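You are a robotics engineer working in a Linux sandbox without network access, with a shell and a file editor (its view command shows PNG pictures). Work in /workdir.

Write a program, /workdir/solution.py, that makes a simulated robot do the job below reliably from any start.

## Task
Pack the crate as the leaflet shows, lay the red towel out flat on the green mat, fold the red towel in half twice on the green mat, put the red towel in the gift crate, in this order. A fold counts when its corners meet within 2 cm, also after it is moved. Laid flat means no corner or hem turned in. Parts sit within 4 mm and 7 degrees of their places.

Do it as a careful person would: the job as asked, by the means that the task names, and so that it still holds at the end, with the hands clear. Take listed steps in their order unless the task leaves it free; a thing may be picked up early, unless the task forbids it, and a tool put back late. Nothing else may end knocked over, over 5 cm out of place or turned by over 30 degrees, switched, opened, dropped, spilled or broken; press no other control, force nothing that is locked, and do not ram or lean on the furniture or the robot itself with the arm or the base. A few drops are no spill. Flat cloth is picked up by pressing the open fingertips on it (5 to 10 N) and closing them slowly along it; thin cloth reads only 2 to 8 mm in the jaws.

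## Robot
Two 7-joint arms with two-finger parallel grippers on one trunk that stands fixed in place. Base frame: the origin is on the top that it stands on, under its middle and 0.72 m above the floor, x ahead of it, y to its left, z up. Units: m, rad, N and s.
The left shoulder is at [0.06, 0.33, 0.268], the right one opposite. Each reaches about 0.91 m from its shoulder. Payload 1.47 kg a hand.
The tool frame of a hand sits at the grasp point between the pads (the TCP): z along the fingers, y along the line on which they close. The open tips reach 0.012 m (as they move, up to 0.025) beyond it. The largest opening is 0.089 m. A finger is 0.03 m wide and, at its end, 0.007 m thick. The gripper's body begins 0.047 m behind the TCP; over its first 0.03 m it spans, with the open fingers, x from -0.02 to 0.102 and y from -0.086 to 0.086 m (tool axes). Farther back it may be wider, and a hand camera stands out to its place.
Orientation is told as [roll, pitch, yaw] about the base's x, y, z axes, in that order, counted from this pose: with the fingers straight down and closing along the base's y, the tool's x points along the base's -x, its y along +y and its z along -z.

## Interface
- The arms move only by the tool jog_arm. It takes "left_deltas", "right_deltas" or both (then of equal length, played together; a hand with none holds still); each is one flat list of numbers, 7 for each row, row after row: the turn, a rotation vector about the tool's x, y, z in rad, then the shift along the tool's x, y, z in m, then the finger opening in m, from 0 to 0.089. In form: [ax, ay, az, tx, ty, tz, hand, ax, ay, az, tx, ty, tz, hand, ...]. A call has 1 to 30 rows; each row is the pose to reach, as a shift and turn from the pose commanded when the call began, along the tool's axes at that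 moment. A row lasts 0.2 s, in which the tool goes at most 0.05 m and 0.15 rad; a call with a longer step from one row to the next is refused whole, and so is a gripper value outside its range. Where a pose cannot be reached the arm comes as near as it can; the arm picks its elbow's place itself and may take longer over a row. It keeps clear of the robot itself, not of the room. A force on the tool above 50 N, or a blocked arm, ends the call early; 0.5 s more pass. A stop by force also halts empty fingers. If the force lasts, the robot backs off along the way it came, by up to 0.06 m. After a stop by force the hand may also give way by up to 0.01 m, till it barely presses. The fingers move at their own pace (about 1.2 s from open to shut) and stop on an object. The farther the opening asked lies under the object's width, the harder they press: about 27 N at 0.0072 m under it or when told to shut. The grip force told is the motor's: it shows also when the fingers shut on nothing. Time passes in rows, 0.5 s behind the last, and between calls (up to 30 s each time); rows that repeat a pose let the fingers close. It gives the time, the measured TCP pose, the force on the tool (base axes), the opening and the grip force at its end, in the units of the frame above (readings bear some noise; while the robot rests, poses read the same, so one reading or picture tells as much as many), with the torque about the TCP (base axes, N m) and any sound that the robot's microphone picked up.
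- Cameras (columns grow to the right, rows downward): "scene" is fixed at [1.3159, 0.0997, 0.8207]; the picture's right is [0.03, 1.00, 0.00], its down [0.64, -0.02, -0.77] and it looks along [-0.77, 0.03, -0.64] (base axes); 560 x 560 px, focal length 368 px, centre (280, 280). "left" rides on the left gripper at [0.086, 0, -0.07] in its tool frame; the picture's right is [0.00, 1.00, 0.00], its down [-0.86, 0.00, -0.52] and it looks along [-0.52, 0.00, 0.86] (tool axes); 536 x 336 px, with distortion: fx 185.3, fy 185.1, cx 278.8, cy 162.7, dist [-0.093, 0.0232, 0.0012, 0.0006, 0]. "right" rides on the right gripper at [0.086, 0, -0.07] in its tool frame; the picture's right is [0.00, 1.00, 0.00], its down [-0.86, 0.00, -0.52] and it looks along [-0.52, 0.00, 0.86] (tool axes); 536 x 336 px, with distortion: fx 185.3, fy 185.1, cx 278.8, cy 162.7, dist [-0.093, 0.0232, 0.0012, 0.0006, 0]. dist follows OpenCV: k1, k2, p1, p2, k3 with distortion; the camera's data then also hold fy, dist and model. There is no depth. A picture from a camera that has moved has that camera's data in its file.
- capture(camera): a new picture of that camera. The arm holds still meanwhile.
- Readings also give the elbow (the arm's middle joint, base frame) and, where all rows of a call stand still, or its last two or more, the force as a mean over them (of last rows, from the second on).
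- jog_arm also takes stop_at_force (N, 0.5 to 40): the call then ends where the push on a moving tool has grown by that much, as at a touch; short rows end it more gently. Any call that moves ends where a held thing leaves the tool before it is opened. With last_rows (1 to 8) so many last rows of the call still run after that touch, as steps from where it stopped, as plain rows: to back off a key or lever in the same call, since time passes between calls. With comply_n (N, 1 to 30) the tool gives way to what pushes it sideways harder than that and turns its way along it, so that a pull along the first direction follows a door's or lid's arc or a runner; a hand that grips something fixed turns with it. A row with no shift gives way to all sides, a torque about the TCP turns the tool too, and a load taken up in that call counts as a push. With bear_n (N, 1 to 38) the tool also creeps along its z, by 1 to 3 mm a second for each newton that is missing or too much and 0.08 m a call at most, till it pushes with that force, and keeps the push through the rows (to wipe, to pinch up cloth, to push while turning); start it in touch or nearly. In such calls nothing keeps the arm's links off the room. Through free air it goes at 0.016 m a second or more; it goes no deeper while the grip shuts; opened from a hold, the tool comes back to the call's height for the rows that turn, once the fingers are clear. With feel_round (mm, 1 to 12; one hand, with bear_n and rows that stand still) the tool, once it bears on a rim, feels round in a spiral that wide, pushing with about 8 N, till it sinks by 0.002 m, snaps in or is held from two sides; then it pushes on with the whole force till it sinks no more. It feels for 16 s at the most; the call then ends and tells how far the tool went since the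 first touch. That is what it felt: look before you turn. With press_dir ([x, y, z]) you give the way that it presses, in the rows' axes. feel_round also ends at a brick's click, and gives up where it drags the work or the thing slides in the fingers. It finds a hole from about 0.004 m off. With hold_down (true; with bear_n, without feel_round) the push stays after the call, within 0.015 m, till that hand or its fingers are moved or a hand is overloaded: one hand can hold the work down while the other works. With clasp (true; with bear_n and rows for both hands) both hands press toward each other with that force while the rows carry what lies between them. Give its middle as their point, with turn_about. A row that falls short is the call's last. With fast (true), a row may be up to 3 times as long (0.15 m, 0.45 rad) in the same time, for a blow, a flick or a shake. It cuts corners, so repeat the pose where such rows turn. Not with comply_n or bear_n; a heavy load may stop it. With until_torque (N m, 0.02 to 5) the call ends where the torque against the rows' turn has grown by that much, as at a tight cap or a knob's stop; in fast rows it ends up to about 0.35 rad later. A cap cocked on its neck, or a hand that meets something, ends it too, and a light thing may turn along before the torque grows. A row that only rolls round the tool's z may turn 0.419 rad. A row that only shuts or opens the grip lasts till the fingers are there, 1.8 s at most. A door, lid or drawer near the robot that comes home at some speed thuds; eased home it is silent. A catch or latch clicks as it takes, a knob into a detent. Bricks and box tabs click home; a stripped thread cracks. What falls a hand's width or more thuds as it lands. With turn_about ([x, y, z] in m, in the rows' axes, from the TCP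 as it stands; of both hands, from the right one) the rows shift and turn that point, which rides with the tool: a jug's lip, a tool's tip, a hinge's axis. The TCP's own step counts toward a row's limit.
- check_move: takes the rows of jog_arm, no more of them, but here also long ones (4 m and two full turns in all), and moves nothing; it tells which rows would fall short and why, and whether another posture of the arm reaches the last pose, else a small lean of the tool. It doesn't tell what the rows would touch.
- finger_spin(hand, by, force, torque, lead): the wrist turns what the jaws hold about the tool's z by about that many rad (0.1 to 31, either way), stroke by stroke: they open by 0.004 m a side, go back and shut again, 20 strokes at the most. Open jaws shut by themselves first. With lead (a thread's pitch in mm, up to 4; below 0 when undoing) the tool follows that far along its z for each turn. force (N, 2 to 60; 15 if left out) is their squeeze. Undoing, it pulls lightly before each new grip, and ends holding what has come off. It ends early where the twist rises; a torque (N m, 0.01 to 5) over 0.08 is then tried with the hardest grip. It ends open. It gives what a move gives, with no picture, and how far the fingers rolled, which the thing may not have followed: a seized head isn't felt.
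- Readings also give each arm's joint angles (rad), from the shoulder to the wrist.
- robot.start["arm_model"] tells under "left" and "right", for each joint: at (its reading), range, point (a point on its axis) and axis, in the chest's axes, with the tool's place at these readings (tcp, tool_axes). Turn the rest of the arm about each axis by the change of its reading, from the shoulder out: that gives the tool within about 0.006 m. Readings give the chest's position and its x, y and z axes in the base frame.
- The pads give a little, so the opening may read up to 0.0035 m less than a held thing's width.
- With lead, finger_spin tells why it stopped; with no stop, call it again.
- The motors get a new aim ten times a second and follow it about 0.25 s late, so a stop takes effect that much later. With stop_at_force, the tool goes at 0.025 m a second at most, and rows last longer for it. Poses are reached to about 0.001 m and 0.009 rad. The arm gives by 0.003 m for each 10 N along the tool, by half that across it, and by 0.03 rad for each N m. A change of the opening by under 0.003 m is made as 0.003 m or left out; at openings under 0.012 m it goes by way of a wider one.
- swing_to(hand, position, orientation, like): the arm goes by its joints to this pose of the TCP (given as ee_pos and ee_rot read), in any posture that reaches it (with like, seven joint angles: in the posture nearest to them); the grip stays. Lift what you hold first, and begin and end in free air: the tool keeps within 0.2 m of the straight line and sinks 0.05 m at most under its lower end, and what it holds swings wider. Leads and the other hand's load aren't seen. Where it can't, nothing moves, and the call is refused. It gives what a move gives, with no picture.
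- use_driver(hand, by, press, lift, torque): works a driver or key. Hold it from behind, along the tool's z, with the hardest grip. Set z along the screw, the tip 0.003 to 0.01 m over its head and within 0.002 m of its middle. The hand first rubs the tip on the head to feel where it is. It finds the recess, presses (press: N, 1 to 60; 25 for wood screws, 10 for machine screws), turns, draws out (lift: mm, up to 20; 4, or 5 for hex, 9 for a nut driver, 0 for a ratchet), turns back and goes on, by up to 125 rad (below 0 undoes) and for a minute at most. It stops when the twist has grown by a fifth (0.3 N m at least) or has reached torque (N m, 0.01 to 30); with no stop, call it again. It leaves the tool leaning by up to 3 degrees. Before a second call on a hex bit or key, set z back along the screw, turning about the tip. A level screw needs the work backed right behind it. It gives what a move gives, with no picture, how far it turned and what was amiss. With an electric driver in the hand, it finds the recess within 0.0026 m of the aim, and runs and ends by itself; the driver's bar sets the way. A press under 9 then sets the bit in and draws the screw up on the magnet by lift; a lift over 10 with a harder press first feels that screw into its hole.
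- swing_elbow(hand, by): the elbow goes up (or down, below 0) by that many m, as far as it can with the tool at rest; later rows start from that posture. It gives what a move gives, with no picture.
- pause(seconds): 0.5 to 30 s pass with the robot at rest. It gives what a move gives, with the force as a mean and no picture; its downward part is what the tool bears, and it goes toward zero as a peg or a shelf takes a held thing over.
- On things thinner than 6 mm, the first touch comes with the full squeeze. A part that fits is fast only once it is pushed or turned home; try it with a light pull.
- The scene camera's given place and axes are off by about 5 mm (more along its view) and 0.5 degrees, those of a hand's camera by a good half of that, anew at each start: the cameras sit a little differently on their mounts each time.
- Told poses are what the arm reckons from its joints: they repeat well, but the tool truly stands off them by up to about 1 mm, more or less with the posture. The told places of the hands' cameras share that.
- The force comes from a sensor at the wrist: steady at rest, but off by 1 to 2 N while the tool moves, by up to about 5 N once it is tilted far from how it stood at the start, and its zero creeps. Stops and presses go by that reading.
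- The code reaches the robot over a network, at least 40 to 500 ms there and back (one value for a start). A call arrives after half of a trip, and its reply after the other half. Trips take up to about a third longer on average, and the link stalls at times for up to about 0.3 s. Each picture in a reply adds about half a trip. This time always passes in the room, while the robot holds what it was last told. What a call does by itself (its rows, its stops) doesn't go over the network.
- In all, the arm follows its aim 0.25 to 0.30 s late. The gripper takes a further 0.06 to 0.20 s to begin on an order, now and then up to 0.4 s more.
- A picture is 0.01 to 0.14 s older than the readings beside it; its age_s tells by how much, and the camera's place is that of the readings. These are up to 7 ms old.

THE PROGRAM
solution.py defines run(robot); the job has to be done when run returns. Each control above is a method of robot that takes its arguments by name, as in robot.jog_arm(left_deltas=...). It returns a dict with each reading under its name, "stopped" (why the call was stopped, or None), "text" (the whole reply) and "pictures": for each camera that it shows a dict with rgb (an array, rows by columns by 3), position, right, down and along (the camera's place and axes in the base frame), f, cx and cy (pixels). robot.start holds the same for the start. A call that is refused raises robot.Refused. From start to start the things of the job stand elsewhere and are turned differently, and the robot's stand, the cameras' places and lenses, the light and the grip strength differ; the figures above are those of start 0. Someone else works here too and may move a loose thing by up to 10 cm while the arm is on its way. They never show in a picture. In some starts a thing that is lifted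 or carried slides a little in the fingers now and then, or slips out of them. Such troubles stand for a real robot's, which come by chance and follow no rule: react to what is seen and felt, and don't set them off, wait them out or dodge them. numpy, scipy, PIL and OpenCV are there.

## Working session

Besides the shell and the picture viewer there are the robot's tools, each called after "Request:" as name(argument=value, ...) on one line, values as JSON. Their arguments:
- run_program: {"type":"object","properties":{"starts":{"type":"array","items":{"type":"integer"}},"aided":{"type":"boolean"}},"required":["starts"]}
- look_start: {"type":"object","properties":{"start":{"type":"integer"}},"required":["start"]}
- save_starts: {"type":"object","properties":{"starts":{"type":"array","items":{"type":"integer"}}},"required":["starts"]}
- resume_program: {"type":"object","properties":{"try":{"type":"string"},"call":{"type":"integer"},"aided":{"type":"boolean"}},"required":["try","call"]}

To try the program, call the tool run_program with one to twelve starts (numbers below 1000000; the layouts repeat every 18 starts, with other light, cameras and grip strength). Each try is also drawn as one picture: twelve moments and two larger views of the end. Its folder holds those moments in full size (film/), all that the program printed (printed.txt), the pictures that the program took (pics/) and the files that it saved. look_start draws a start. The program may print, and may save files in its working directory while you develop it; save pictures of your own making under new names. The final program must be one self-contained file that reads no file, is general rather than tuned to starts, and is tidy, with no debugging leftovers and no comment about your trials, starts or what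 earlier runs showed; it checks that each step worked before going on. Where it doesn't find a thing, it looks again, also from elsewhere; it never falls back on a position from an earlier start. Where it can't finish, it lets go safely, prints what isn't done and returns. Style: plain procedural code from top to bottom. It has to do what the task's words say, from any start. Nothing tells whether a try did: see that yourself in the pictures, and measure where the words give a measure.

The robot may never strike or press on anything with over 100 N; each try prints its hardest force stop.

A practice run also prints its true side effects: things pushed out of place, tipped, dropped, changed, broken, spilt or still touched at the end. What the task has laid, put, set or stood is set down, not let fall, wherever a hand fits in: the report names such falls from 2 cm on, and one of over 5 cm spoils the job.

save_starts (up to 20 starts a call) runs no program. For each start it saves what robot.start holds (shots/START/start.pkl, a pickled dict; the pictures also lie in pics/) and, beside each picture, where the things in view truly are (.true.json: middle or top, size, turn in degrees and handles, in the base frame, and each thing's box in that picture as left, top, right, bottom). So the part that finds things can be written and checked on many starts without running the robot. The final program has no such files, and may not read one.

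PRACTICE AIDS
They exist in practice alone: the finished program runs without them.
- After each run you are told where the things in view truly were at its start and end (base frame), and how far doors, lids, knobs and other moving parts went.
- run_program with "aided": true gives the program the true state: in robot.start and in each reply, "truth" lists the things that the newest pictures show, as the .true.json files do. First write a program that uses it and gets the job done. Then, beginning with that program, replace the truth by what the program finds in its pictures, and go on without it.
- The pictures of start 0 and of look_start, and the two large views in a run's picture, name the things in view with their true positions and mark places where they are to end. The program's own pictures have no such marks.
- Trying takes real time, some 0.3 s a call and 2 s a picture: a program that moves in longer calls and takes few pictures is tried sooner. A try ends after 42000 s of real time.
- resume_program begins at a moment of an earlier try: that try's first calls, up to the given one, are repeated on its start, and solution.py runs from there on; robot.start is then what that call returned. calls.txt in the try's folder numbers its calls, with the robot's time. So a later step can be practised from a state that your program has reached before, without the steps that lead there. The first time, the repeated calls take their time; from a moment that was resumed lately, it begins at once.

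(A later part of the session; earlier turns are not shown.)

```bash
cd /workdir; cat src/a_motion.py src/b_vision.py; cat dev/h.py
```

```text
"""Packs the gift crate, lays the towel flat, folds it twice and puts it into the crate."""
from itertools import product

import cv2
import numpy as np
from scipy import ndimage
from scipy.optimize import least_squares
from scipy.spatial.transform import Rotation
from scipy.special import expit

UP = np.array([0.0, 0.0, 1.0])
DOWN_POSE = np.diag([-1.0, 1.0, -1.0])      # tool axes at roll = pitch = yaw = 0
CAMERA_AT = np.array([0.086, 0.0, -0.07])   # hand camera, in the tool frame
CAMERA_AXES = np.array([[0, 1, 0], [-0.8558, 0, -0.5173], [-0.5173, 0, 0.8558]]).T
HANDS = ("left", "right")
SHOULDER = {"left": np.array([0.06, 0.33, 0.268]), "right": np.array([0.06, -0.33, 0.268])}
JOINT_SENSE = {"left": -1, "right": 1}     # the arms mirror each other
OPEN = 0.089
WRIST = 0.247          # how far the wrist lies behind the grasp point
SAFE_HEIGHT = 0.34     # of a hand that passes over the leaflet

state = {}      # the robot, its last readings, the openings asked and what was found so far


class Trouble(Exception):
    """A step could not be finished."""


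# ---------------------------------------------------------------- geometry

def turn(vector):
    return cv2.Rodrigues(np.asarray(vector, float))[0]


def turn_between(a, b):
    """Rotation vector, in base axes, that takes the axes a to the axes b."""
    return Rotation.from_matrix(b @ a.T).as_rotvec()


def along(angle):
    return np.array([np.cos(angle), np.sin(angle), 0.0])


def heading(vector):
    return np.arctan2(vector[1], vector[0])


def norm(vector):
    return float(np.linalg.norm(vector))


def unit(vector):
    return vector / max(norm(vector), 1e-9)


def wrap(angle, period=2 * np.pi):
    return (angle + period / 2) % period - period / 2


def at_height(point, z):
    return np.array([point[0], point[1], z])


def tool_axes(yaw, lean=(0, 0, 0)):
    """Fingers down at that yaw, then tipped toward the level vector lean by its length."""
    return turn(np.cross(lean, UP)) @ turn(yaw * UP) @ DOWN_POSE


def yaw_and_lean(axes):
    fingers = axes[:, 2]
    lean = unit(at_height(fingers, 0)) * np.arccos(np.clip(-fingers[2], -1, 1))
    return heading(-(turn(np.cross(UP, lean)) @ axes)[:, 0]), lean


# ---------------------------------------------------------------- moving the arms

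def pose(hand):
    now = state["now"]
    axes = Rotation.from_euler("xyz", now[hand + "_ee_rot"]).as_matrix() @ DOWN_POSE
    return np.array(now[hand + "_ee_pos"]), axes


def aim(hand):
    return state["aim"].get(hand) or pose(hand)


def opening(hand):
    return state["now"][hand + "_gripper_width"]


def grip_force(hand):
    return state["now"][hand + "_grip_force"]


def force(hand):
    return np.array(state["now"][hand + "_force"])


def wrench(hand):
    return np.array([state["now"][hand + "_force"], state["now"][hand + "_ft_torque"]])


def bearing_of(hand, place):
    return heading(place[:2] - SHOULDER[hand][:2])


def distance_of(hand, place):
    return norm(place[:2] - SHOULDER[hand][:2])


def wrist_reach(hand, place, axes):
    return norm(place - WRIST * axes[:, 2] - SHOULDER[hand])


def cramped(hand, place, axes):
    """Whether a pose brings the wrist so near the shoulder that the elbow has to swing down."""
    return wrist_reach(hand, place, axes) < 0.2


def deltas(hand, rows):
    """Rows of (place, axes, opening) in the form that the arm takes; turns may pass half a round."""
    (here, axes), flat, last = aim(hand), [], np.zeros(3)
    for place, row_axes, width in rows:
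        twist = axes.T @ turn_between(axes, row_axes)
        last = min(twist, twist - 2 * np.pi * unit(twist), key=lambda other: norm(other - last))
        flat += [*last, *(axes.T @ (place - here)), width]
    return {hand + "_deltas": [float(value) for value in flat]}


def play(paths, **options):
    """Runs rows of (place, axes[, opening]) for one or both hands; tells whether it was stopped."""
    if any(cramped(hand, *row[:2]) and not cramped(hand, *aim(hand)) for hand in paths for row in paths[hand]):
        raise Trouble("a hand would come too near its own base")
    count = max(len(rows) for rows in paths.values())
    for first in range(0, count, 30):
        orders = {}
        for hand, rows in paths.items():
            part = []
            for row in (rows + rows[-1:] * count)[first:min(first + 30, count)]:
                if len(row) > 2:
                    state["asked"][hand] = row[2]
                part.append((*row[:2], state["asked"][hand]))
            orders.update(deltas(hand, part))
            state["aim"][hand] = part[-1][:2]
        state["now"] = state["robot"].jog_arm(**orders, **options)
        for hand in paths:
            follow_aim(hand, bool(state["now"]["stopped"] or "bear_n" in options))
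        if state["now"]["stopped"] or "out of reach" in state["now"]["text"]:
            return True
    return False


def follow_aim(hand, lost):
    """Keeps track of the commanded pose, which the readings only show in coarse steps."""
    (place, axes), (true_place, true_axes) = aim(hand), pose(hand)
    shift, twist = true_place - place, turn_between(axes, true_axes)
    lost = lost or norm(shift) > 0.01 or norm(twist) > 0.06
    share = 1.0 if lost else 0.2 if norm(force(hand)) < 1.5 else 0.0
    state["aim"][hand] = place + share * shift, turn(share * twist) @ axes


def line(start, end, step=0.04, count=None):
    shift, twist = end[0] - start[0], turn_between(start[1], end[1])
    count = count or int(max(norm(shift) / step, norm(twist) / 0.13)) + 1
    return [(start[0] + shift * k / count, turn(twist * k / count) @ start[1])
            for k in range(1, count + 1)]


def polar(hand, place, axes):
    """A pose about the shoulder. The yaw is counted so that the last joint never meets its stop."""
    out = place - SHOULDER[hand]
    bearing = heading(out)
    yaw, lean = yaw_and_lean(axes)
    return np.r_[norm(out[:2]), bearing, place[2], (yaw - bearing) % (2 * np.pi),
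                 (turn(-bearing * UP) @ lean)[:2]]


def arc(hand, start, end, straight=False):
    """Rows that lead round the arm's own base; with straight, they leave the line only where the base is near."""
    a, b = polar(hand, *start), polar(hand, *end)
    wrist = np.pi - JOINT_SENSE[hand] * state["now"][hand + "_joint angles"][6]
    a[3] = wrist + wrap(a[3] - wrist)
    for count in range(1, 300):
        rows = []
        for k in range(count + 1):
            reach, bearing, z, yaw, lean_x, lean_y = a + (b - a) * k / count
            if straight:
                chord = start[0] + (end[0] - start[0]) * k / count
                reach, bearing = max(distance_of(hand, chord), min(reach, 0.28)), bearing_of(hand, chord)
            rows.append((at_height(SHOULDER[hand] + reach * along(bearing), z),
                         tool_axes(yaw + bearing, turn(bearing * UP) @ [lean_x, lean_y, 0])))
        if all(norm(q[0] - p[0]) < 0.04 and norm(turn_between(p[1], q[1])) < 0.13
               for p, q in zip(rows, rows[1:])):
            return rows[1:]


def move(hand, place, axes=None, width=None, step=0.04, **options):
    if width is not None:
        state["asked"][hand] = width
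    start = aim(hand)
    return play({hand: line(start, (place, start[1] if axes is None else axes), step)}, **options)


def raised(hand, place, axes, height):
    """A pose at that height at least; it is drawn toward the base if the arm would else be stretched."""
    high, most = at_height(place, max(height, place[2])), max(0.66, wrist_reach(hand, place, axes))
    while wrist_reach(hand, high, axes) > most and distance_of(hand, high) > 0.3:
        high = high - 0.01 * along(bearing_of(hand, place))
    return high, axes


def travel(hand, place, axes, height, width=None):
    """Up to a clear height, round the base, and down to the place. A part is carried over the table."""
    if width is not None:
        state["asked"][hand] = width
    mend_posture(hand)
    start = aim(hand)
    lifted, above = raised(hand, *start, height), raised(hand, place, axes, height)
    rows = line(start, lifted) if height > start[0][2] + 0.002 else []
    rows += arc(hand, lifted, above, straight=bool(state["places"]) and grip_force(hand) > 5)
    rows += line(above, (place, axes)) if above[0][2] > place[2] + 0.002 else []
    if play({hand: rows}):
        raise Trouble(state["now"]["stopped"] or f"the {hand} arm does not reach that far")
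    raise_elbow(hand)


def descend(hand, z, touch, step=0.005):
    """Straight down to z, or till the push has grown by touch; tells whether it met something."""
    place, axes = aim(hand)
    touched = move(hand, at_height(place, z), step=step, stop_at_force=touch)
    if touched:
        place, axes = line((place, axes), pose(hand), count=2)[0]
        state["aim"][hand] = at_height(place, pose(hand)[0][2]), axes
    return touched


def rise(hand, z):
    move(hand, at_height(aim(hand)[0], max(z, aim(hand)[0][2])))


def set_fingers(hand, width):
    play({hand: [(*aim(hand), width)]})


def can_reach(hand, place, axes):
    rows = arc(hand, aim(hand), (at_height(place, max(place[2], 0.15)), axes))
    rows = rows[::-1][::len(rows) // 10 + 1][::-1] + [(place, axes)]
    orders = deltas(hand, [(*row, state["asked"][hand]) for row in rows])
    return "short" not in state["robot"].check_move(**orders)["text"]


def wrist_turn(hand, place, yaw):
    """How far a yaw at that place turns the wrist from the middle of its range."""
    return abs(wrap(yaw - bearing_of(hand, place) - np.pi))


def raise_elbow(hand):
    """Brings an elbow that has swung out sideways back over the line from shoulder to wrist."""
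    place, axes = pose(hand)
    sideways = np.cross(UP, unit(at_height(place - WRIST * axes[:, 2] - SHOULDER[hand], 0)))
    if abs((np.array(state["now"][hand + "_elbow"]) - SHOULDER[hand]) @ sideways) > 0.06:
        state["now"] = state["robot"].swing_elbow(hand=hand, by=0.3)
        follow_aim(hand, True)


def mend_posture(hand):
    """Turns back an upper arm that has swung round its shoulder: from there the elbow would sink."""
    if abs(state["now"][hand + "_joint angles"][2]) < np.pi / 2:
        return
    out = at_height(aim(hand)[0] - SHOULDER[hand], 0)
    rise(hand, 0.2)
    move(hand, aim(hand)[0] + max(0.0, 0.34 - norm(out)) * unit(out))
    now, joints = state["now"], state["now"][hand + "_joint angles"]
    like = [float(JOINT_SENSE[hand] * heading(out)), 0.0, 0.0, joints[3], 0.0, joints[5], joints[6]]
    try:
        state["now"] = state["robot"].swing_to(hand=hand, position=list(now[hand + "_ee_pos"]),
                                               orientation=list(now[hand + "_ee_rot"]), like=like)
    except state["robot"].Refused:
        return
    follow_aim(hand, True)
# ---------------------------------------------------------------- pictures

# Each colour: its range of hue in degrees, its least saturation, and weights on red, green and
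# blue that make it stand out from the table.
COLOURS = {
    "wood": ((24, 44), 0.36, (1.0, 0.0, 0.0)),
    "green": ((105, 175), 0.12, (-1.0, 1.0, 0.0)),
    "blue": ((190, 240), 0.1, (-1.0, 0.0, 1.0)),
    "yellow": ((38, 62), 0.48, (0.0, 1.0, -1.2)),
    "pink": ((325, 360), 0.11, (1.0, -1.0, 0.0)),
    "purple": ((255, 310), 0.1, (0.0, -1.0, 1.0)),
    "white": ((0, 360), 0.0, (0.0, 0.0, 0.7)),
    "red": ((342, 376), 0.45, (1.0, -1.0, 0.0)),
}


def prepared(picture, hand):
    rgb = (np.asarray(picture["rgb"]) * state["gains"][hand]).astype(np.float32)
    hsv = cv2.cvtColor(cv2.GaussianBlur(rgb, (0, 0), 0.7) / 255, cv2.COLOR_RGB2HSV)
    fingers = (hsv[..., 2] < 0.27) & (hsv[..., 1] * hsv[..., 2] < 0.075)
    fingers[:172] = False
    fingers[274:] = True
    fingers = cv2.morphologyEx(fingers.astype(np.uint8), cv2.MORPH_OPEN, np.ones((3, 3)))
    return {"hand": hand, "raw": picture, "rgb": rgb, "hsv": hsv,
            "free": cv2.dilate(fingers, np.ones((7, 7))) == 0,
            "told": (np.array(picture["position"]),
                     np.array([picture["right"], picture["down"], picture["along"]]).T),
            "focal": np.array([picture["f"], picture.get("fy", picture["f"])]),
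            "centre": np.array([picture["cx"], picture["cy"]]), "dist": np.array(picture["dist"])}


def look(hand):
    return prepared(state["robot"].capture(camera=hand)["pictures"][hand], hand)


def viewpoint(eye, yaw, tilt):
    """The pose that puts the camera at eye, with the fingers tipped by tilt toward its side."""
    axes = tool_axes(yaw, -tilt * along(yaw))
    return eye - axes @ CAMERA_AT, axes


def camera(picture):
    """The camera's place and axes, corrected for how it really sits on its mount."""
    (place, axes), mount = picture["told"], state["mount"][picture["hand"]]
    return place + axes @ mount[:3], axes @ turn(mount[3:])


def project(picture, points):
    place, axes = camera(picture)
    seen = (points - place) @ axes
    x, y = (seen[..., k] / np.maximum(seen[..., 2], 1e-3) for k in (0, 1))
    k1, k2, p1, p2, k3 = picture["dist"]
    r2 = x * x + y * y
    gain = 1 + r2 * (k1 + r2 * (k2 + r2 * k3))
    bent = np.stack([x * gain + 2 * p1 * x * y + p2 * (r2 + 2 * x * x),
                     y * gain + 2 * p2 * x * y + p1 * (r2 + 2 * y * y)], -1)
    return np.clip(picture["centre"] + picture["focal"] * bent, -5000, 5000)


def sample(image, pixels, border=cv2.BORDER_CONSTANT):
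    flat = pixels.reshape(len(pixels), -1, 2).astype(np.float32)
    values = cv2.remap(image.astype(np.float32), flat, None, cv2.INTER_LINEAR, borderMode=border)
    return values.reshape(pixels.shape[:-1] + image.shape[2:])


def coloured(picture, colour):
    (low, high), least, _ = COLOURS[colour]
    hue, saturation, value = np.moveaxis(picture["hsv"], -1, 0)
    return ((hue - low) % 360 < high - low) & (saturation > least) & (value > 0.18)


def contrast(picture, colour):
    return picture["rgb"] @ np.array(COLOURS[colour][2], np.float32)


# ---------------------------------------------------------------- a rough search from above

CELL = 0.005


def grid(centre, reach, cell=CELL):
    steps = np.arange(-reach, reach + cell / 2, cell)
    return np.stack([*np.meshgrid(centre[0] + steps, centre[1] + steps, indexing="ij"),
                     np.zeros((len(steps), len(steps)))], -1)


def votes(pictures, colour, heights, cells, ignore=None):
    """For each cell, the share of the views that show the colour at these heights above it."""
    hits, views = 0.0, 0.0
    for picture in pictures:
        free = picture["free"] & ~ignore(picture) if ignore else picture["free"]
        layers = np.dstack([coloured(picture, colour) & free, free])
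        for z in heights:
            seen = sample(layers, project(picture, cells + z * UP))
            hits, views = hits + seen[..., 0], views + seen[..., 1]
    return hits / np.maximum(views, 1.3 * len(heights))


def search(layer, cells, size, yaws, count=1, margin=0.006):
    """The best (score, [x, y, yaw]) of a rectangle, or of a disc, that is full inside and empty around."""
    offsets = grid((0, 0), norm(size) / 2 + 0.035)
    scores = []
    for yaw in yaws:
        local = offsets @ turn(yaw * UP)
        beyond = (np.max(np.abs(local[..., :2]) - np.array(size) / 2, -1) if len(size) == 2
                  else np.linalg.norm(local, axis=-1) - size[0] / 2)
        inside, around = beyond < 0.002, (beyond > margin) & (beyond < margin + 0.014)
        kernels = [inside / inside.sum() - side / side.sum()
                   for side in (around & (local[..., 1] > 0), around & (local[..., 1] < 0))]
        scores.append(np.min([cv2.filter2D(layer.astype(float), -1, kernel) for kernel in kernels], 0))
    best, which = np.max(scores, 0), np.argmax(scores, 0)
    found = []
    for _ in range(count):
        index = np.unravel_index(np.argmax(best), best.shape)
        found.append((best[index], np.r_[cells[index][:2], yaws[which[index]]]))
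        best[np.linalg.norm(cells - cells[index], axis=-1) < 0.045] = -1
    return found


# ---------------------------------------------------------------- fitting outlines to pictures

def edge(start, end, face, other, spacing, least=1):
    """Samples (point, half length, face normal, face normal) of the edge between two faces."""
    start, end = np.array(start, float), np.array(end, float)
    count = max(least, round(norm(end - start) / spacing))
    step = (end - start) / count
    return [(start + (k + 0.5) * step, 0.35 * step, face, other) for k in range(count)]


def prism(corners, low, high, spacing):
    """The edges of an upright convex solid; its corners go round counter-clockwise."""
    corners = [at_height(corner, 0) for corner in corners]
    edges, least = [], 4 if len(corners) == 4 else 1
    for before, a, b in zip(corners[-1:] + corners, corners, corners[1:] + corners):
        side, last_side = unit(np.cross(b - a, UP)), unit(np.cross(a - before, UP))
        edges += edge(a + high * UP, b + high * UP, UP, side, spacing, least)
        edges += edge(a + low * UP, b + low * UP, -UP, side, spacing, least)
        edges += edge(a + low * UP, a + high * UP, side, last_side, spacing)
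    return np.array(edges)


def rectangle(length, width):
    return [np.array([x * length, y * width]) / 2 for x, y in ((1, 1), (-1, 1), (-1, -1), (1, -1))]


def level_frame(place):
    return at_height(place, 0), turn(place[2] * UP)


def find_edges(picture, outline, frame, colour, reach):
    """Which samples of the outline are in view and found, and where and across what they lie."""
    origin, axes = frame
    points, half, face, other = (outline[:, k] @ axes.T for k in range(4))
    points = points + origin
    sight = camera(picture)[0] - points
    on_outline = (((sight * face).sum(1) > 0) != ((sight * other).sum(1) > 0)) | (face == other).all(1)
    pixels = project(picture, points)
    tangent = project(picture, points + half) - pixels
    normal = tangent[:, ::-1] * [-1, 1] / (np.linalg.norm(tangent, axis=1, keepdims=True) + 1e-9)
    outward = project(picture, points + 1e-4 * (face + other)) - pixels
    normal *= np.sign((normal * outward).sum(1, keepdims=True))
    across = np.arange(-reach - 1.5, reach + 1.6, 0.25)
    patch = (pixels[:, None, None] + across[:, None, None] * normal[:, None, None]
             + np.linspace(-1, 1, 5)[:, None] * tangent[:, None, None])
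    profile = sample(contrast(picture, colour), patch, cv2.BORDER_REPLICATE).mean(2)
    fall = -4 * ndimage.gaussian_filter1d(profile, 2.5, axis=1, order=1)
    peak = np.argmax(fall[:, 6:-6], 1) + 6
    a, b, c = (fall[np.arange(len(peak)), peak + k] for k in (-1, 0, 1))
    offset = across[peak] + 0.125 * np.clip((a - c) / np.minimum(a - 2 * b + c, -1e-6), -2, 2)
    in_view = on_outline & (sample(picture["free"], pixels[:, None] + [[-3, -3], [3, 3]]).min(1) > 0.9)
    found = in_view & (b >= np.maximum(a, c)) & (b > 3.5)
    return in_view, found, pixels + offset[:, None] * normal, normal, np.minimum(b / 14, 1)


def fit(pictures, outline, colour, guess, reaches=(4, 2.5, 1.5), frame=level_frame, calibrate=False):
    """Moves a guess till the outline lies on the pictures' edges; also gives the share that does.

    With calibrate, the seat of the camera on its mount is found along with it.
    """
    hand, count = pictures[0]["hand"], len(guess)
    values = np.r_[guess, state["mount"][hand] if calibrate else []]
    stiffness = np.r_[[150.0, 150.0, 15.0][:count], [100.0] * 3, [60.0] * 3][:len(values)]

    def misses(trial, edges, expected=None):
        if calibrate:
            state["mount"][hand] = trial[count:].copy()
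        origin, axes = frame(trial[:count])
        gaps = [((project(picture, origin + outline[found, 0] @ axes.T) - pixels[found])
                 * normal[found]).sum(1) * (1 if expected is None else weight[found])
                for picture, (_, found, pixels, normal, weight) in zip(pictures, edges)]
        return np.concatenate(gaps if expected is None else gaps + [(trial - expected) * stiffness])

    for reach in reaches:
        edges = [find_edges(picture, outline, frame(values[:count]), colour, reach)
                 for picture in pictures]
        expected = np.r_[values[:count], np.zeros(6)][:len(values)]
        values = least_squares(misses, values, args=(edges, expected), loss="soft_l1",
                               f_scale=0.15 * reach, x_scale=1e-3, max_nfev=12).x
        gaps = misses(values, edges)
    in_view = sum(seen[0].sum() for seen in edges)
    return values[:count], (np.abs(gaps) < 0.6 * reaches[-1]).sum() / max(in_view, 8)


def best_fit(pictures, outline, colour, guesses, reaches=(4, 2.5, 1.5)):
    return max((fit(pictures, outline, colour, guess, reaches) for guess in guesses),
               key=lambda result: result[1])
"dev harness: builds the solution from src/ and logs each call"
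import glob,time,numpy as np,pickle
np.set_printoptions(precision=4,suppress=True,linewidth=170)
LOG=[]
class Spy:
    def __init__(s,robot): s.r=robot; s.Refused=robot.Refused; s.start=robot.start; s.truth=robot.start.get('truth'); s.f=open('log.txt','a'); s.n=0
    def __getattr__(s,name):
        def call(**kw):
            t=time.time(); s.n+=1
            try: r=getattr(s.r,name)(**kw)
            except s.r.Refused as e:
                print(s.n,name,'REFUSED',e,file=s.f,flush=True); raise
            if 'truth' in r: s.truth=r['truth']
            if name=='capture': print(s.n,name,kw,file=s.f,flush=True); return r
            if name=='check_move': print(s.n,name,r['text'],file=s.f,flush=True); return r
            extra=[l for l in r['text'].split('\n') if not l.startswith(('time_s','left_','right_','chest','left joints','right joints'))]
            hs=[h for h in('left','right') if h+'_deltas' in kw or kw.get('hand')==h] or ['left','right']
            o={k:v for k,v in kw.items() if 'deltas' not in k and k not in('like','position','orientation','hand')}
            for h in hs:
                print(f"{s.n} {name[:5]} t={r['time_s']} ({time.time()-t:.0f}) {h[0]} n={len(kw.get(h+'_deltas',[]))//7} p={r[h+'_ee_pos']} r={r[h+'_ee_rot']} F={r[h+'_force']} T={r[h+'_ft_torque']} w={r[h+'_gripper_width']} g={r[h+'_grip_force']} q={np.round(r[h+'_joint angles'],2).tolist()}",o or '',extra or '',file=s.f,flush=True)
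            return r
        return call
    def note(s,*a): print('#',*a,file=s.f,flush=True)
def source(): return '\n\n'.join(open(f).read() for f in sorted(glob.glob('/workdir/src/*.py')))
exec(compile(source(),'src','exec'),globals())
def init(robot):
    spy=Spy(robot); st=robot.start
    state.update(robot=spy,now=st,aim={},places={},feet={},tried=[],chance=np.random.default_rng(0),mount={h:np.zeros(6) for h in HANDS},gains={h:np.ones(3) for h in HANDS},asked={h:(min(OPEN,st[h+'_gripper_width']) if st[h+'_grip_force']<3 else 0.0) for h in HANDS},
        shoulder={'left':np.array([.06,.33,.268]),'right':np.array([.06,-.33,.268])})
    mod=pickle.load(open('/workdir/shots/0/start.pkl','rb'))['arm_model']
    state['sense']={h:np.sign(np.dot(mod[h]['axis'][6],mod[h]['tool_axes'][2])) for h in HANDS}
    return spy
def note(*a): state['robot'].note(*a)
def thing(name): return [t for t in state['robot'].truth if t['name']==name]
s_=np.sqrt(.5); U=np.array([-s_,s_,0]); V=np.array([s_,s_,0]); MAT=np.array([0.29,0.368,0.003])
def M(u,v,z=0.): return MAT+u*U+v*V+z*UP
def toM(p): d=np.array(p)-MAT; return np.array([d@U,d@V,d[2]])
rad=np.radians
def corners():
    t=thing('red towel')
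    return (' '.join('(%d,%d,%d)'%tuple(np.round(toM(c)*1e3)) for c in t[0]['own_corners']),t[0]['lies_open'],t[0]['top_z']) if t else None
def packed(robot):
    r=init(robot); state.update(pickle.load(open('/workdir/dev/state0.pkl','rb')))
    state['mat']=np.array([0.29,0.368,rad(135)]); state['hanging']=M(-0.15,0.05); return r
def shot(c='scene'):
    state['robot'].capture(camera=c); note('towel',corners())
def bare(robot):
    r=init(robot); state['mat']=np.array([0.29,0.368,rad(135)]); state['hanging']=M(-0.15,0.02)
    P=look_round({'right':[40]}); park('right'); P+=look_round({'left':[15]}); balance_colours(P); return r
def guarded(f):
    def run(robot):
        try: f(robot)
        except Exception as e:
            import traceback; note('FAILED',repr(e),[(x.name,x.lineno) for x in traceback.extract_tb(e.__traceback__)][1:5])
    return run

def mm(p): return '(%d,%d,%d)'%tuple(np.round(toM(p)*1e3))
def stroke(hand,a,b,axes,gap):
    off=-0.025*axes[:,2]+(gap+0.007*abs(axes[2,1])+0.015*abs(axes[2,0]))*UP
    move(hand,a+off+0.05*UP,axes,0.0); move(hand,a+off,step=0.015)
    move(hand,b+off,step=0.01); move(hand,b+off-0.04*axes[:,2]); shot(hand)
def resumed(robot):
    r=packed(robot); state['mount']['left'][:]=0; state['gains']={h:np.ones(3) for h in HANDS}; return r
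def tilt(axes,lean): return turn(np.cross(lean,UP))@axes
def ext(w): return np.interp(w,[0.015,0.03,0.045,0.06,0.075,0.089],[0.025,0.0247,0.0235,0.0212,0.0172,0.0121])
def spread():
    c=np.array(thing('red towel')[0]['own_corners']); return round(1e3*max(norm(a-b) for a in c for b in c))
def sweep(hand,middle,axes,span,end=0.0,shift=np.zeros(3),press=7):
    tips=lambda w,z: at_height(middle+(span-w)/2*shift,z)-ext(w)*axes[:,2]
    travel(hand,tips(span,0.03),axes,0.12,span); descend(hand,0.015,3,step=0.0015)
    z=(aim(hand)[0]+ext(span)*axes[:,2])[2]
    ws=np.r_[[span]*3,np.linspace(span,end,int((span-end)/0.005)+1)[1:],[end]*2]
    play({hand:[(tips(w,z),axes,w) for w in ws]},bear_n=press); note('swept',hand,opening(hand),force(hand),state['now'][hand+'_grip_force'])
    rise(hand,0.045)
def variant():
    "pops the next line of dev/queue.txt"
    L=open('/workdir/dev/queue.txt').read().split('\n'); open('/workdir/dev/queue.txt','w').write('\n'.join(L[1:])); note('variant',L[0]); return L[0]

import os,re
START=int(re.findall(r'start(\d+)',os.getcwd())[-1]) if 'start' in os.getcwd() else -1
KEEP=('mount','gains','mat','crate','hanging')
def keep(): os.makedirs('/workdir/dev/cal',exist_ok=True); pickle.dump({k:state[k] for k in KEEP},open(f'/workdir/dev/cal/{START}.pkl','wb'))
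def resumed(robot):
    r=init(robot); state.update(pickle.load(open(f'/workdir/dev/cal/{START}.pkl','rb'))); return r
def bare(robot):
    r=init(robot); P=survey(robot.start); state['hanging']=on_mat(-0.15,0.02); keep(); state['P']=P; return r
def part(name):
    return [(t['centre'],t['yaw'],t['tilt'],t['foot_top_z'][0]) for t in thing(name.replace("first ","").replace("second ",""))]
```

```bash
cd /workdir; cat src/c_things.py src/d_pack.py | head -400
```

```text
# ---------------------------------------------------------------- the things of the job

# The crate in its own frame: x across it, y from the back with the pocket to the front.
RIM, FLOOR, WALL = 0.0415, 0.005, 0.0056
HALF_WIDTH, HALF_DEPTH = 0.1178, 0.1347
GROOVE, RIB = 0.0054, 0.0058
SIDE_GROOVES_Y, BACK_GROOVES_X = -0.0557, 0.039
POCKET_HALF_WIDTH, POCKET_Y = 0.0288, -0.1431

MAT_SIZE, MAT_TOP, MAT_GREEN = (0.456, 0.346), 0.003, np.array([0.68, 1.0, 0.79])
RACK_TOP, BOARD_THICKNESS, TIN_WIDTH = 0.006, 0.004, 0.053

# Boards: colour, length and height. Tins: colour and height.
BOARDS = {"long divider": ("blue", 0.234, 0.05), "first short divider": ("yellow", 0.088, 0.05),
          "second short divider": ("yellow", 0.088, 0.05), "greeting board": ("white", 0.056, 0.085)}
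DIVIDERS, DIVIDER_TOP = list(BOARDS)[:3], FLOOR + 0.05
SEATS = {name: FLOOR if name in DIVIDERS else 0.0215 for name in BOARDS}     # the heights of their feet in the crate
TINS = {"tea tin": ("green", 0.070), "candle tin": ("pink", 0.062), "cocoa tin": ("purple", 0.066)}

# Where the leaflet puts them: x, y and yaw in the crate's frame. A short divider's notch is ahead.
CELLS_X, CELLS_Y = 0.0794, -0.0963
PLACES = {"long divider": (0.0, SIDE_GROOVES_Y, 0.0),
          "first short divider": (-BACK_GROOVES_X, -0.0899, np.pi / 2),
          "second short divider": (BACK_GROOVES_X, -0.0899, np.pi / 2),
          "tea tin": (CELLS_X, CELLS_Y, 0.0), "candle tin": (0.0, CELLS_Y, 0.0),
          "cocoa tin": (-CELLS_X, CELLS_Y, 0.0), "greeting board": (0.0, POCKET_Y, 0.0)}


def crate_outline():
    """The edges of the light top of the crate's walls, ribs and pocket."""
    edges = []

    def add(start, end, outward, spacing=0.018):
        outward = at_height(outward, 0)
        edges.extend(edge(at_height(start, RIM), at_height(end, RIM), outward, outward, spacing))

    x, y, groove_y = HALF_WIDTH, HALF_DEPTH, SIDE_GROOVES_Y
    for side in (-1, 1):
        add((side * x, 0.005 - y), (side * x, groove_y - 0.012), (-side, 0))
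        add((side * x, groove_y + 0.012), (side * x, y - 0.005), (-side, 0))
        add((side * (x + WALL), -y), (side * (x + WALL), y), (side, 0))
        add((side * (x - 0.005), -y), (side * (BACK_GROOVES_X + 0.012), -y), (0, 1))
        add((side * x, -y - WALL), (side * (POCKET_HALF_WIDTH + 0.008), -y - WALL), (0, -1))
        add((side * POCKET_HALF_WIDTH, -y - WALL), (side * POCKET_HALF_WIDTH, -y - 2 * WALL), (-side, 0))
        add((-POCKET_HALF_WIDTH, POCKET_Y + side * WALL / 2), (POCKET_HALF_WIDTH, POCKET_Y + side * WALL / 2),
            (0, -side), 0.01)
        for rib in (-1, 1):
            for off, facing in ((rib * GROOVE / 2, -rib), (rib * (GROOVE / 2 + RIB), rib)):
                add((side * x, groove_y + off), (side * (x - RIB), groove_y + off), (0, facing))
                add((side * BACK_GROOVES_X + off, -y), (side * BACK_GROOVES_X + off, RIB - y), (facing, 0))
    add((0.012 - BACK_GROOVES_X, -y), (BACK_GROOVES_X - 0.012, -y), (0, 1))
    add((0.005 - x, y), (x - 0.005, y), (0, -1))
    add((-x, y + WALL), (x, y + WALL), (0, 1))
    return np.array(edges)


def board_outline(name, foot):
    _, length, height = BOARDS[name]
    return prism(rectangle(length, BOARD_THICKNESS), foot, foot + height, 0.008)


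def tin_outline(name, foot):
    corners = [TIN_WIDTH / 2 * along(angle) for angle in np.radians(np.arange(0, 360, 10))]
    return prism(corners, foot, foot + TINS[name][1], 0.012)


def mat_outline():
    return prism(rectangle(*MAT_SIZE), 0.0, MAT_TOP, 0.02)


def shifted(place, x, y, yaw=0.0):
    """A place (x, y, yaw) that is given in the frame of another."""
    return np.r_[(at_height(place, 0) + turn(place[2] * UP) @ [x, y, 0])[:2], place[2] + yaw]


def mat_pixels(picture):
    corners = [at_height(shifted(state["mat"], *corner), MAT_TOP) for corner in rectangle(*MAT_SIZE)]
    rim = [a + share * (b - a) for a, b in zip(corners, corners[1:] + corners) for share in np.arange(0, 1, 0.05)]
    mask = np.zeros(picture["free"].shape, np.uint8)
    cv2.fillPoly(mask, [project(picture, np.array(rim)).astype(np.int32)], 1)
    return cv2.dilate(mask, np.ones((7, 7))) > 0


# ---------------------------------------------------------------- finding them

WORK_AREA = ((0.35, 0.05), 0.85)
HALF_TURN = np.radians(np.arange(0, 180, 3))


def spot_mat(pictures):
    cells = grid(*WORK_AREA)
    layer = votes(pictures, "green", [MAT_TOP], cells) + votes(pictures, "red", [MAT_TOP], cells)
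    score, guess = search(layer, cells, MAT_SIZE, HALF_TURN)[0]
    return fit(pictures, mat_outline(), "green", guess, (6, 4, 3))[0] if score > 0.5 else None


def balance_colours(pictures):
    """Takes each camera's colour cast out of its pictures, with the mat's green as the measure."""
    for hand in HANDS:
        greens = [picture["rgb"][mat_pixels(picture) & coloured(picture, "green")]
                  for picture in pictures if picture["hand"] == hand]
        if sum(map(len, greens)) > 2000:
            green = np.median(np.concatenate(greens), 0)
            state["gains"][hand] = state["gains"][hand] * MAT_GREEN * green[1] / green
    return [prepared(picture["raw"], picture["hand"]) for picture in pictures]


def spot_crate(pictures, area=WORK_AREA):
    cells = grid(*area)
    size = (2 * (HALF_WIDTH + WALL), 2 * (HALF_DEPTH + WALL))
    score, guess = search(votes(pictures, "wood", [RIM], cells), cells, size, HALF_TURN)[0]
    return guess if score > 0.3 else None


def spot_tin(pictures, name, area=WORK_AREA):
    colour, height = TINS[name]
    cells = grid(*area)
    layer = votes(pictures, colour, [height], cells, mat_pixels if colour == "green" else None)
    score, guess = search(layer, cells, (TIN_WIDTH,), [0.0])[0]
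    return guess if score > 0.35 else None


def spot_boards(pictures, name, area=WORK_AREA, yaws=HALF_TURN, count=1):
    colour, length, height = BOARDS[name]
    cells = grid(*area)
    layer = votes(pictures, colour, RACK_TOP + height * np.array([0.4, 0.6, 0.8]), cells)
    found = search(layer, cells, (length, 0.01), yaws, count, margin=0.01)
    return [guess for score, guess in found if score > 0.2]


def spot_rack(pictures, area=WORK_AREA):
    """The rack's middle and the long divider's place, if that stands there with the short ones beside it."""
    for long in spot_boards(pictures, "long divider", area):
        shorts = spot_boards(pictures, "first short divider", (long, 0.2), [long[2]], 2)
        if shorts:
            return np.r_[(long[:2] + np.mean(shorts, 0)[:2]) / 2, long[2]], long
    return None
# ---------------------------------------------------------------- looking round

CARRY_HEIGHT = {"left": 0.19, "right": SAFE_HEIGHT}
BEARINGS = {"left": (-0.7, 2.2), "right": (-0.9, 1.2)}      # within which a hand looks out over the table


def look_along(hand, bearings):
    """Pictures from high up, leaning outward at these bearings from the hand's base."""
    pictures = []
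    for bearing in np.clip(bearings, *BEARINGS[hand]):
        place = at_height(SHOULDER[hand] + 0.4 * along(bearing), SAFE_HEIGHT)
        travel(hand, place, tool_axes(bearing + np.pi, 0.6 * along(bearing)), SAFE_HEIGHT)
        pictures.append(look(hand))
    return pictures


def park(hand):
    bearing = np.radians(75 if hand == "left" else -15)
    travel(hand, at_height(SHOULDER[hand] + 0.33 * along(bearing), SAFE_HEIGHT),
           tool_axes(bearing + np.pi), SAFE_HEIGHT)


def stand_by(hand):
    """Waits beside the mat, past the leaflet, from where the hand can go down on a straight way."""
    bearing = bearing_of(hand, state["mat"]) + (0.4 if hand == "left" else -0.4)
    place = at_height(SHOULDER[hand] + 0.5 * along(bearing), SAFE_HEIGHT)
    travel(hand, place, tool_axes(bearing + np.pi), min(aim(hand)[0][2] + 0.1, SAFE_HEIGHT))


def views_round(hand, place, z, height):
    """Pictures of a place from its four sides, as far as the arm reaches them."""
    yaws = sorted(place[2] + np.pi / 2 * np.arange(4), key=lambda yaw: (yaw - bearing_of(hand, place)) % (2 * np.pi))
    pictures = []
    for yaw, eye_z, aside in zip(yaws, z + np.array([0.0, 0.03, -0.02, 0.01]), (0.05, -0.05, 0.05, -0.05)):
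        view = viewpoint(at_height(place, eye_z) + aside * along(yaw + np.pi / 2), yaw, 0.35)
        if wrist_turn(hand, view[0], yaw) < 2.7 and can_reach(hand, *view):
            travel(hand, *view, height)
            pictures.append(look(hand))
    if not pictures:
        raise Trouble(f"the {hand} hand cannot look at the place")
    return pictures


def views_over(hand, place):
    """Pictures from right over a place, with the camera on four sides of it."""
    bearing, pictures = bearing_of(hand, place), []
    over = at_height(SHOULDER[hand] + np.clip(distance_of(hand, place), 0.26, 0.63) * along(bearing), 0.16)
    asides = np.array([-2.2, -0.75, 0.75, 2.2])
    for aside in asides * (1 if polar(hand, *aim(hand))[3] < np.pi else -1):
        travel(hand, over, tool_axes(bearing + np.pi + aside), 0.0 if pictures else CARRY_HEIGHT[hand], OPEN)
        pictures.append(look(hand))
    return pictures


def find(what, spot, pictures, hand="left", bearing=0.6):
    """Spots a thing in the pictures; till it shows, adds more of them from other places."""
    for asides in ([], [-0.35, 0.0, 0.35], [0.9, 0.55, -0.55, -0.9]):
        pictures += look_along(hand, bearing + np.array(asides))
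        place = spot(pictures) if pictures else None
        if place is not None:
            return place
    raise Trouble(f"the {what} was not found")


def survey(start):
    """Looks over the table with both hands, finds the mat and the crate, and gives the pictures."""
    pictures = [prepared(start["pictures"][hand], hand) for hand in HANDS] + look_along("right", [0.35])
    park("right")
    pictures += look_along("left", [-0.52, 0.26, 1.05, 1.83])
    mat = find("green mat", spot_mat, pictures)
    mat[2] += np.pi * (along(mat[2] - np.pi / 2)[:2] @ mat[:2] < 0)
    state["mat"] = mat
    pictures = balance_colours(pictures)
    measure_crate(find("crate", spot_crate, pictures), calibrate=True)
    state["mat"] = fit([picture for picture in pictures if picture["hand"] == "left"],
                       mat_outline(), "green", mat, (4, 2.5))[0]
    note("mat", state["mat"])
    return pictures


def measure_crate(guess, calibrate=False):
    """Finds which way round the crate stands; with calibrate also, on its edges, how the left camera sits."""
    outline = crate_outline()
    for z in (0.25, 0.28):
        pictures = views_round("left", guess, z, CARRY_HEIGHT["left"])
        guesses = [shifted(guess, 0, y, yaw) for yaw in (0, np.pi) for y in (-0.012, 0, 0.012)]
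        place = best_fit(pictures[:1], outline, "wood", guesses, (9, 5, 3, 2))[0]
        place = fit(pictures, outline, "wood", place, (9, 7))[0]
        place = fit(pictures, outline, "wood", place, (8, 6, 4), calibrate=calibrate)[0]
        place = best_fit(pictures, outline, "wood", [place, shifted(place, 0, 0, np.pi)], (2, 1.5))[0]
        place, share = fit(pictures, outline, "wood", place, (3, 2, 1.5), calibrate=calibrate)
        note("crate", place, round(share, 2), state["mount"]["left"] * 1e3, len(pictures))
        if share > (0.8 if calibrate else 0.5):
            state["crate"] = place
            return
        state["mount"]["left"] *= not calibrate
    raise Trouble("the crate could not be measured")


def follow_crate():
    """Measures the crate from where the left hand is; if it has been moved, finds it again from above."""
    picture = look("left")
    place, share = fit([picture], crate_outline(), "wood", state["crate"], (7, 5, 3, 2, 1.5))
    note("crate", place * 1e3, round(share, 2))
    if share > 0.5:
        state["crate"] = place
        return picture
    measure_crate(find("crate", spot_crate, [], bearing=bearing_of("left", state["crate"])))
    return None


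def look_at_crate(view, height=CARRY_HEIGHT["left"]):
    """Goes to the pose that view gives for the crate as it stands, and measures the crate from there."""
    for _ in range(3):
        travel("left", *view(), height)
        if follow_crate():
            return
    raise Trouble("the crate was lost from sight")


def place_in_crate(name):
    return shifted(state["crate"], *PLACES[name])


def holds_part(hand, width):
    return grip_force(hand) > 5 and abs(opening(hand) - width + 0.001) < 0.0028


def put_away(hand, name, place, foot, width):
    """Lets go of a part that stands, and notes where."""
    set_fingers(hand, width)
    state["places"][name], state["feet"][name] = place, foot
    move(hand, aim(hand)[0] + 0.07 * UP, step=0.02)


# ---------------------------------------------------------------- boards

GRIP_DEPTH = 0.002      # of the grasp point under a board's top edge
PLAY = 0.00075          # of a board in its slot, to each side
NOTCH_LEVEL = 0.028     # of a short divider's foot where its notch meets the long divider
LOOSE = 0.012           # an opening that frees a board but keeps it from falling over


def refine_board(pictures, name, guess):
    guesses = [shifted(guess, x, 0) for x in (0, -0.01, 0.01)]
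    outline = board_outline(name, state["feet"][name])
    place, share = best_fit(pictures, outline, BOARDS[name][0], guesses, (7, 4, 2.5, 1.5))
    note(name, place, round(share, 2))
    return place


def measure_boards(hand, rack):
    """Looks at the rack from close by. A short divider's yaw points to its notch."""
    pictures = views_round(hand, rack, 0.26, CARRY_HEIGHT[hand])
    long = find("long divider", lambda views: spot_rack(views, (rack, 0.25)), pictures, hand, bearing_of(hand, rack))[1]
    long = refine_board(pictures, "long divider", long)
    if hand == "right":
        long = fit(pictures, board_outline("long divider", RACK_TOP), "blue", long, (6, 4, 2.5, 1.5), calibrate=True)[0]
        note("right mount", long, state["mount"][hand] * 1e3)
    shorts = [refine_board(pictures, "first short divider", place)
              for place in spot_boards(pictures, "first short divider", (rack, 0.25), [long[2]], 2)]
    if len(shorts) < 2:
        raise Trouble("the short dividers were not found")
    ends = [np.array([[at_height(shifted(place, x, 0), z) for z in (0.012, 0.018, 0.024)] for place in shorts])
            for x in (0.034, -0.034)]
    ahead, behind = (sum(sample(contrast(picture, "yellow"), project(picture, points)).sum() for picture in pictures)
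                     for points in ends)
    note("notch", ahead, behind)
    shorts = [shifted(place, 0, 0, np.pi * (ahead > behind)) for place in shorts]
    greeting = refine_board(pictures, "greeting board", shifted(np.mean(shorts, 0), 0.11, 0, np.pi / 2))
    state["places"].update(zip(BOARDS, (long, *shorts, greeting)))


def grip_pose(place, z, flip=0.0):
    return at_height(place, z), tool_axes(place[2] + flip)


def take_board(hand, name, goal):
    """Takes a board by its top edge; gives by how much the hand's yaw must differ from the goal's."""
    colour, _, height = BOARDS[name]
    place, foot = state["places"][name], state["feet"][name]
    flips = [(a, b) for a in (0, np.pi) for b in (0, np.pi) if a == b or "short" not in name]
    flip, goal_flip = min(flips, key=lambda pair: max(wrist_turn(hand, spot, spot[2] + half_turn)
                                                      for spot, half_turn in zip((place, goal), pair)))
    top = foot + height
    travel(hand, *grip_pose(place, top + 0.045, flip), CARRY_HEIGHT[hand], 0.025)
    place, share = fit([look(hand)], board_outline(name, foot), colour, place, (4, 2.5, 1.5))
    note(name, place, round(share, 2))
    if share < 0.45:
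        raise Trouble(f"the {name} is not where it was")
    move(hand, *grip_pose(place, top + 0.03, flip))
    if descend(hand, top - GRIP_DEPTH, 4.0):
        raise Trouble(f"the fingers met something at the {name}")
    set_fingers(hand, 0.0)
    if not holds_part(hand, BOARD_THICKNESS):
        raise Trouble(f"the fingers missed the {name}")
    return goal_flip


def stand_board(hand, name, place, floor, height):
    """Stands a held board on a level top, and loosens the grip so that it settles there."""
    z = floor + BOARDS[name][2] - GRIP_DEPTH
    travel(hand, *grip_pose(place, z + 0.03), height)
    descend(hand, z - 0.003, 3.0, step=0.002)
    set_fingers(hand, LOOSE)
    move(hand, at_height(aim(hand)[0], z))


def free_floor():
    """A place in the crate's large compartment where a part can stand, lying the way that suits the left wrist."""
    places = [shifted(state["crate"], 0, 0.04, yaw + 0.45) for yaw in (0, np.pi)]
    return min(places, key=lambda place: wrist_turn("left", place, place[2]))


def passing(name, gaps, softness):
    """The chance of each end to pass, for a board that is off by (along, across, skew).

    A short divider's front end passes where its notch fits over the long divider.
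    """
    def within(gap):
        return expit((PLAY - gap) / softness)

    ahead, across, skew = np.moveaxis(gaps, -1, 0)
    front = within(abs(ahead)) if "short" in name else within(ahead) * within(abs(across + skew))
    return np.stack([within(-ahead) * within(abs(across - skew)), front], -1)


def push_to(z, unloaded):
    """The force and torque on the left hand when it is sent a little under z."""
    move("left", at_height(aim("left")[0], z - 0.0013), step=0.0015)
    return wrench("left") - unloaded


def slide_in(name, flip, doubt):
    """Lowers a held board into its slots. Each end that catches tells where they are not.

    Gives up where the board catches at a height that shows it to have slid or tipped in the fingers.
    """
    _, length, height = BOARDS[name]
    place, foot = place_in_crate(name), height - GRIP_DEPTH
    slots = doubt * state["chance"].normal(size=(500, 3)) * [1.3, 1, 2.4 * length]
    chances, belief = passing(name, slots[:, None] - slots, 0.0003), np.ones(len(slots))
    suits = chances[..., 0] * (chances[..., 1] + 0.5 * ("short" in name))
    z = aim("left")[0][2] - 0.003
    for _ in range(14):
        x, y, skew = slots[np.argmax(suits @ belief)]
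        play({"left": [(at_height(aim("left")[0], z + 0.003), aim("left")[1]),
                       grip_pose(shifted(place, x, y, 2 * skew / length), z + 0.003, flip)]})
        unloaded = wrench("left")
        push, torque = push_to(z, unloaded)
        if push[2] < 1.2:
            descend("left", SEATS[name] + foot - 0.004, 1.8, step=0.0012)
            z = pose("left")[0][2]
            if z - foot < SEATS[name] + 0.011:
                note("IN", name, round(z - foot, 4), np.array([x, y, skew]) * 1e3)
                return True
            push, torque = push_to(z, unloaded)
        tcp, axes = pose("left")
        off, push, torque = np.array([tcp + foot * axes[:, 2] - at_height(place, 0), push, torque]) @ turn(place[2] * UP)
        off[2] = wrap(yaw_and_lean(axes)[0] - place[2], np.pi) * length / 2
        note("foot", round(z - foot, 4), off * 1e3, round(push[2], 1), round(torque[1], 2))
        if push[2] < 1.0:
            continue
```

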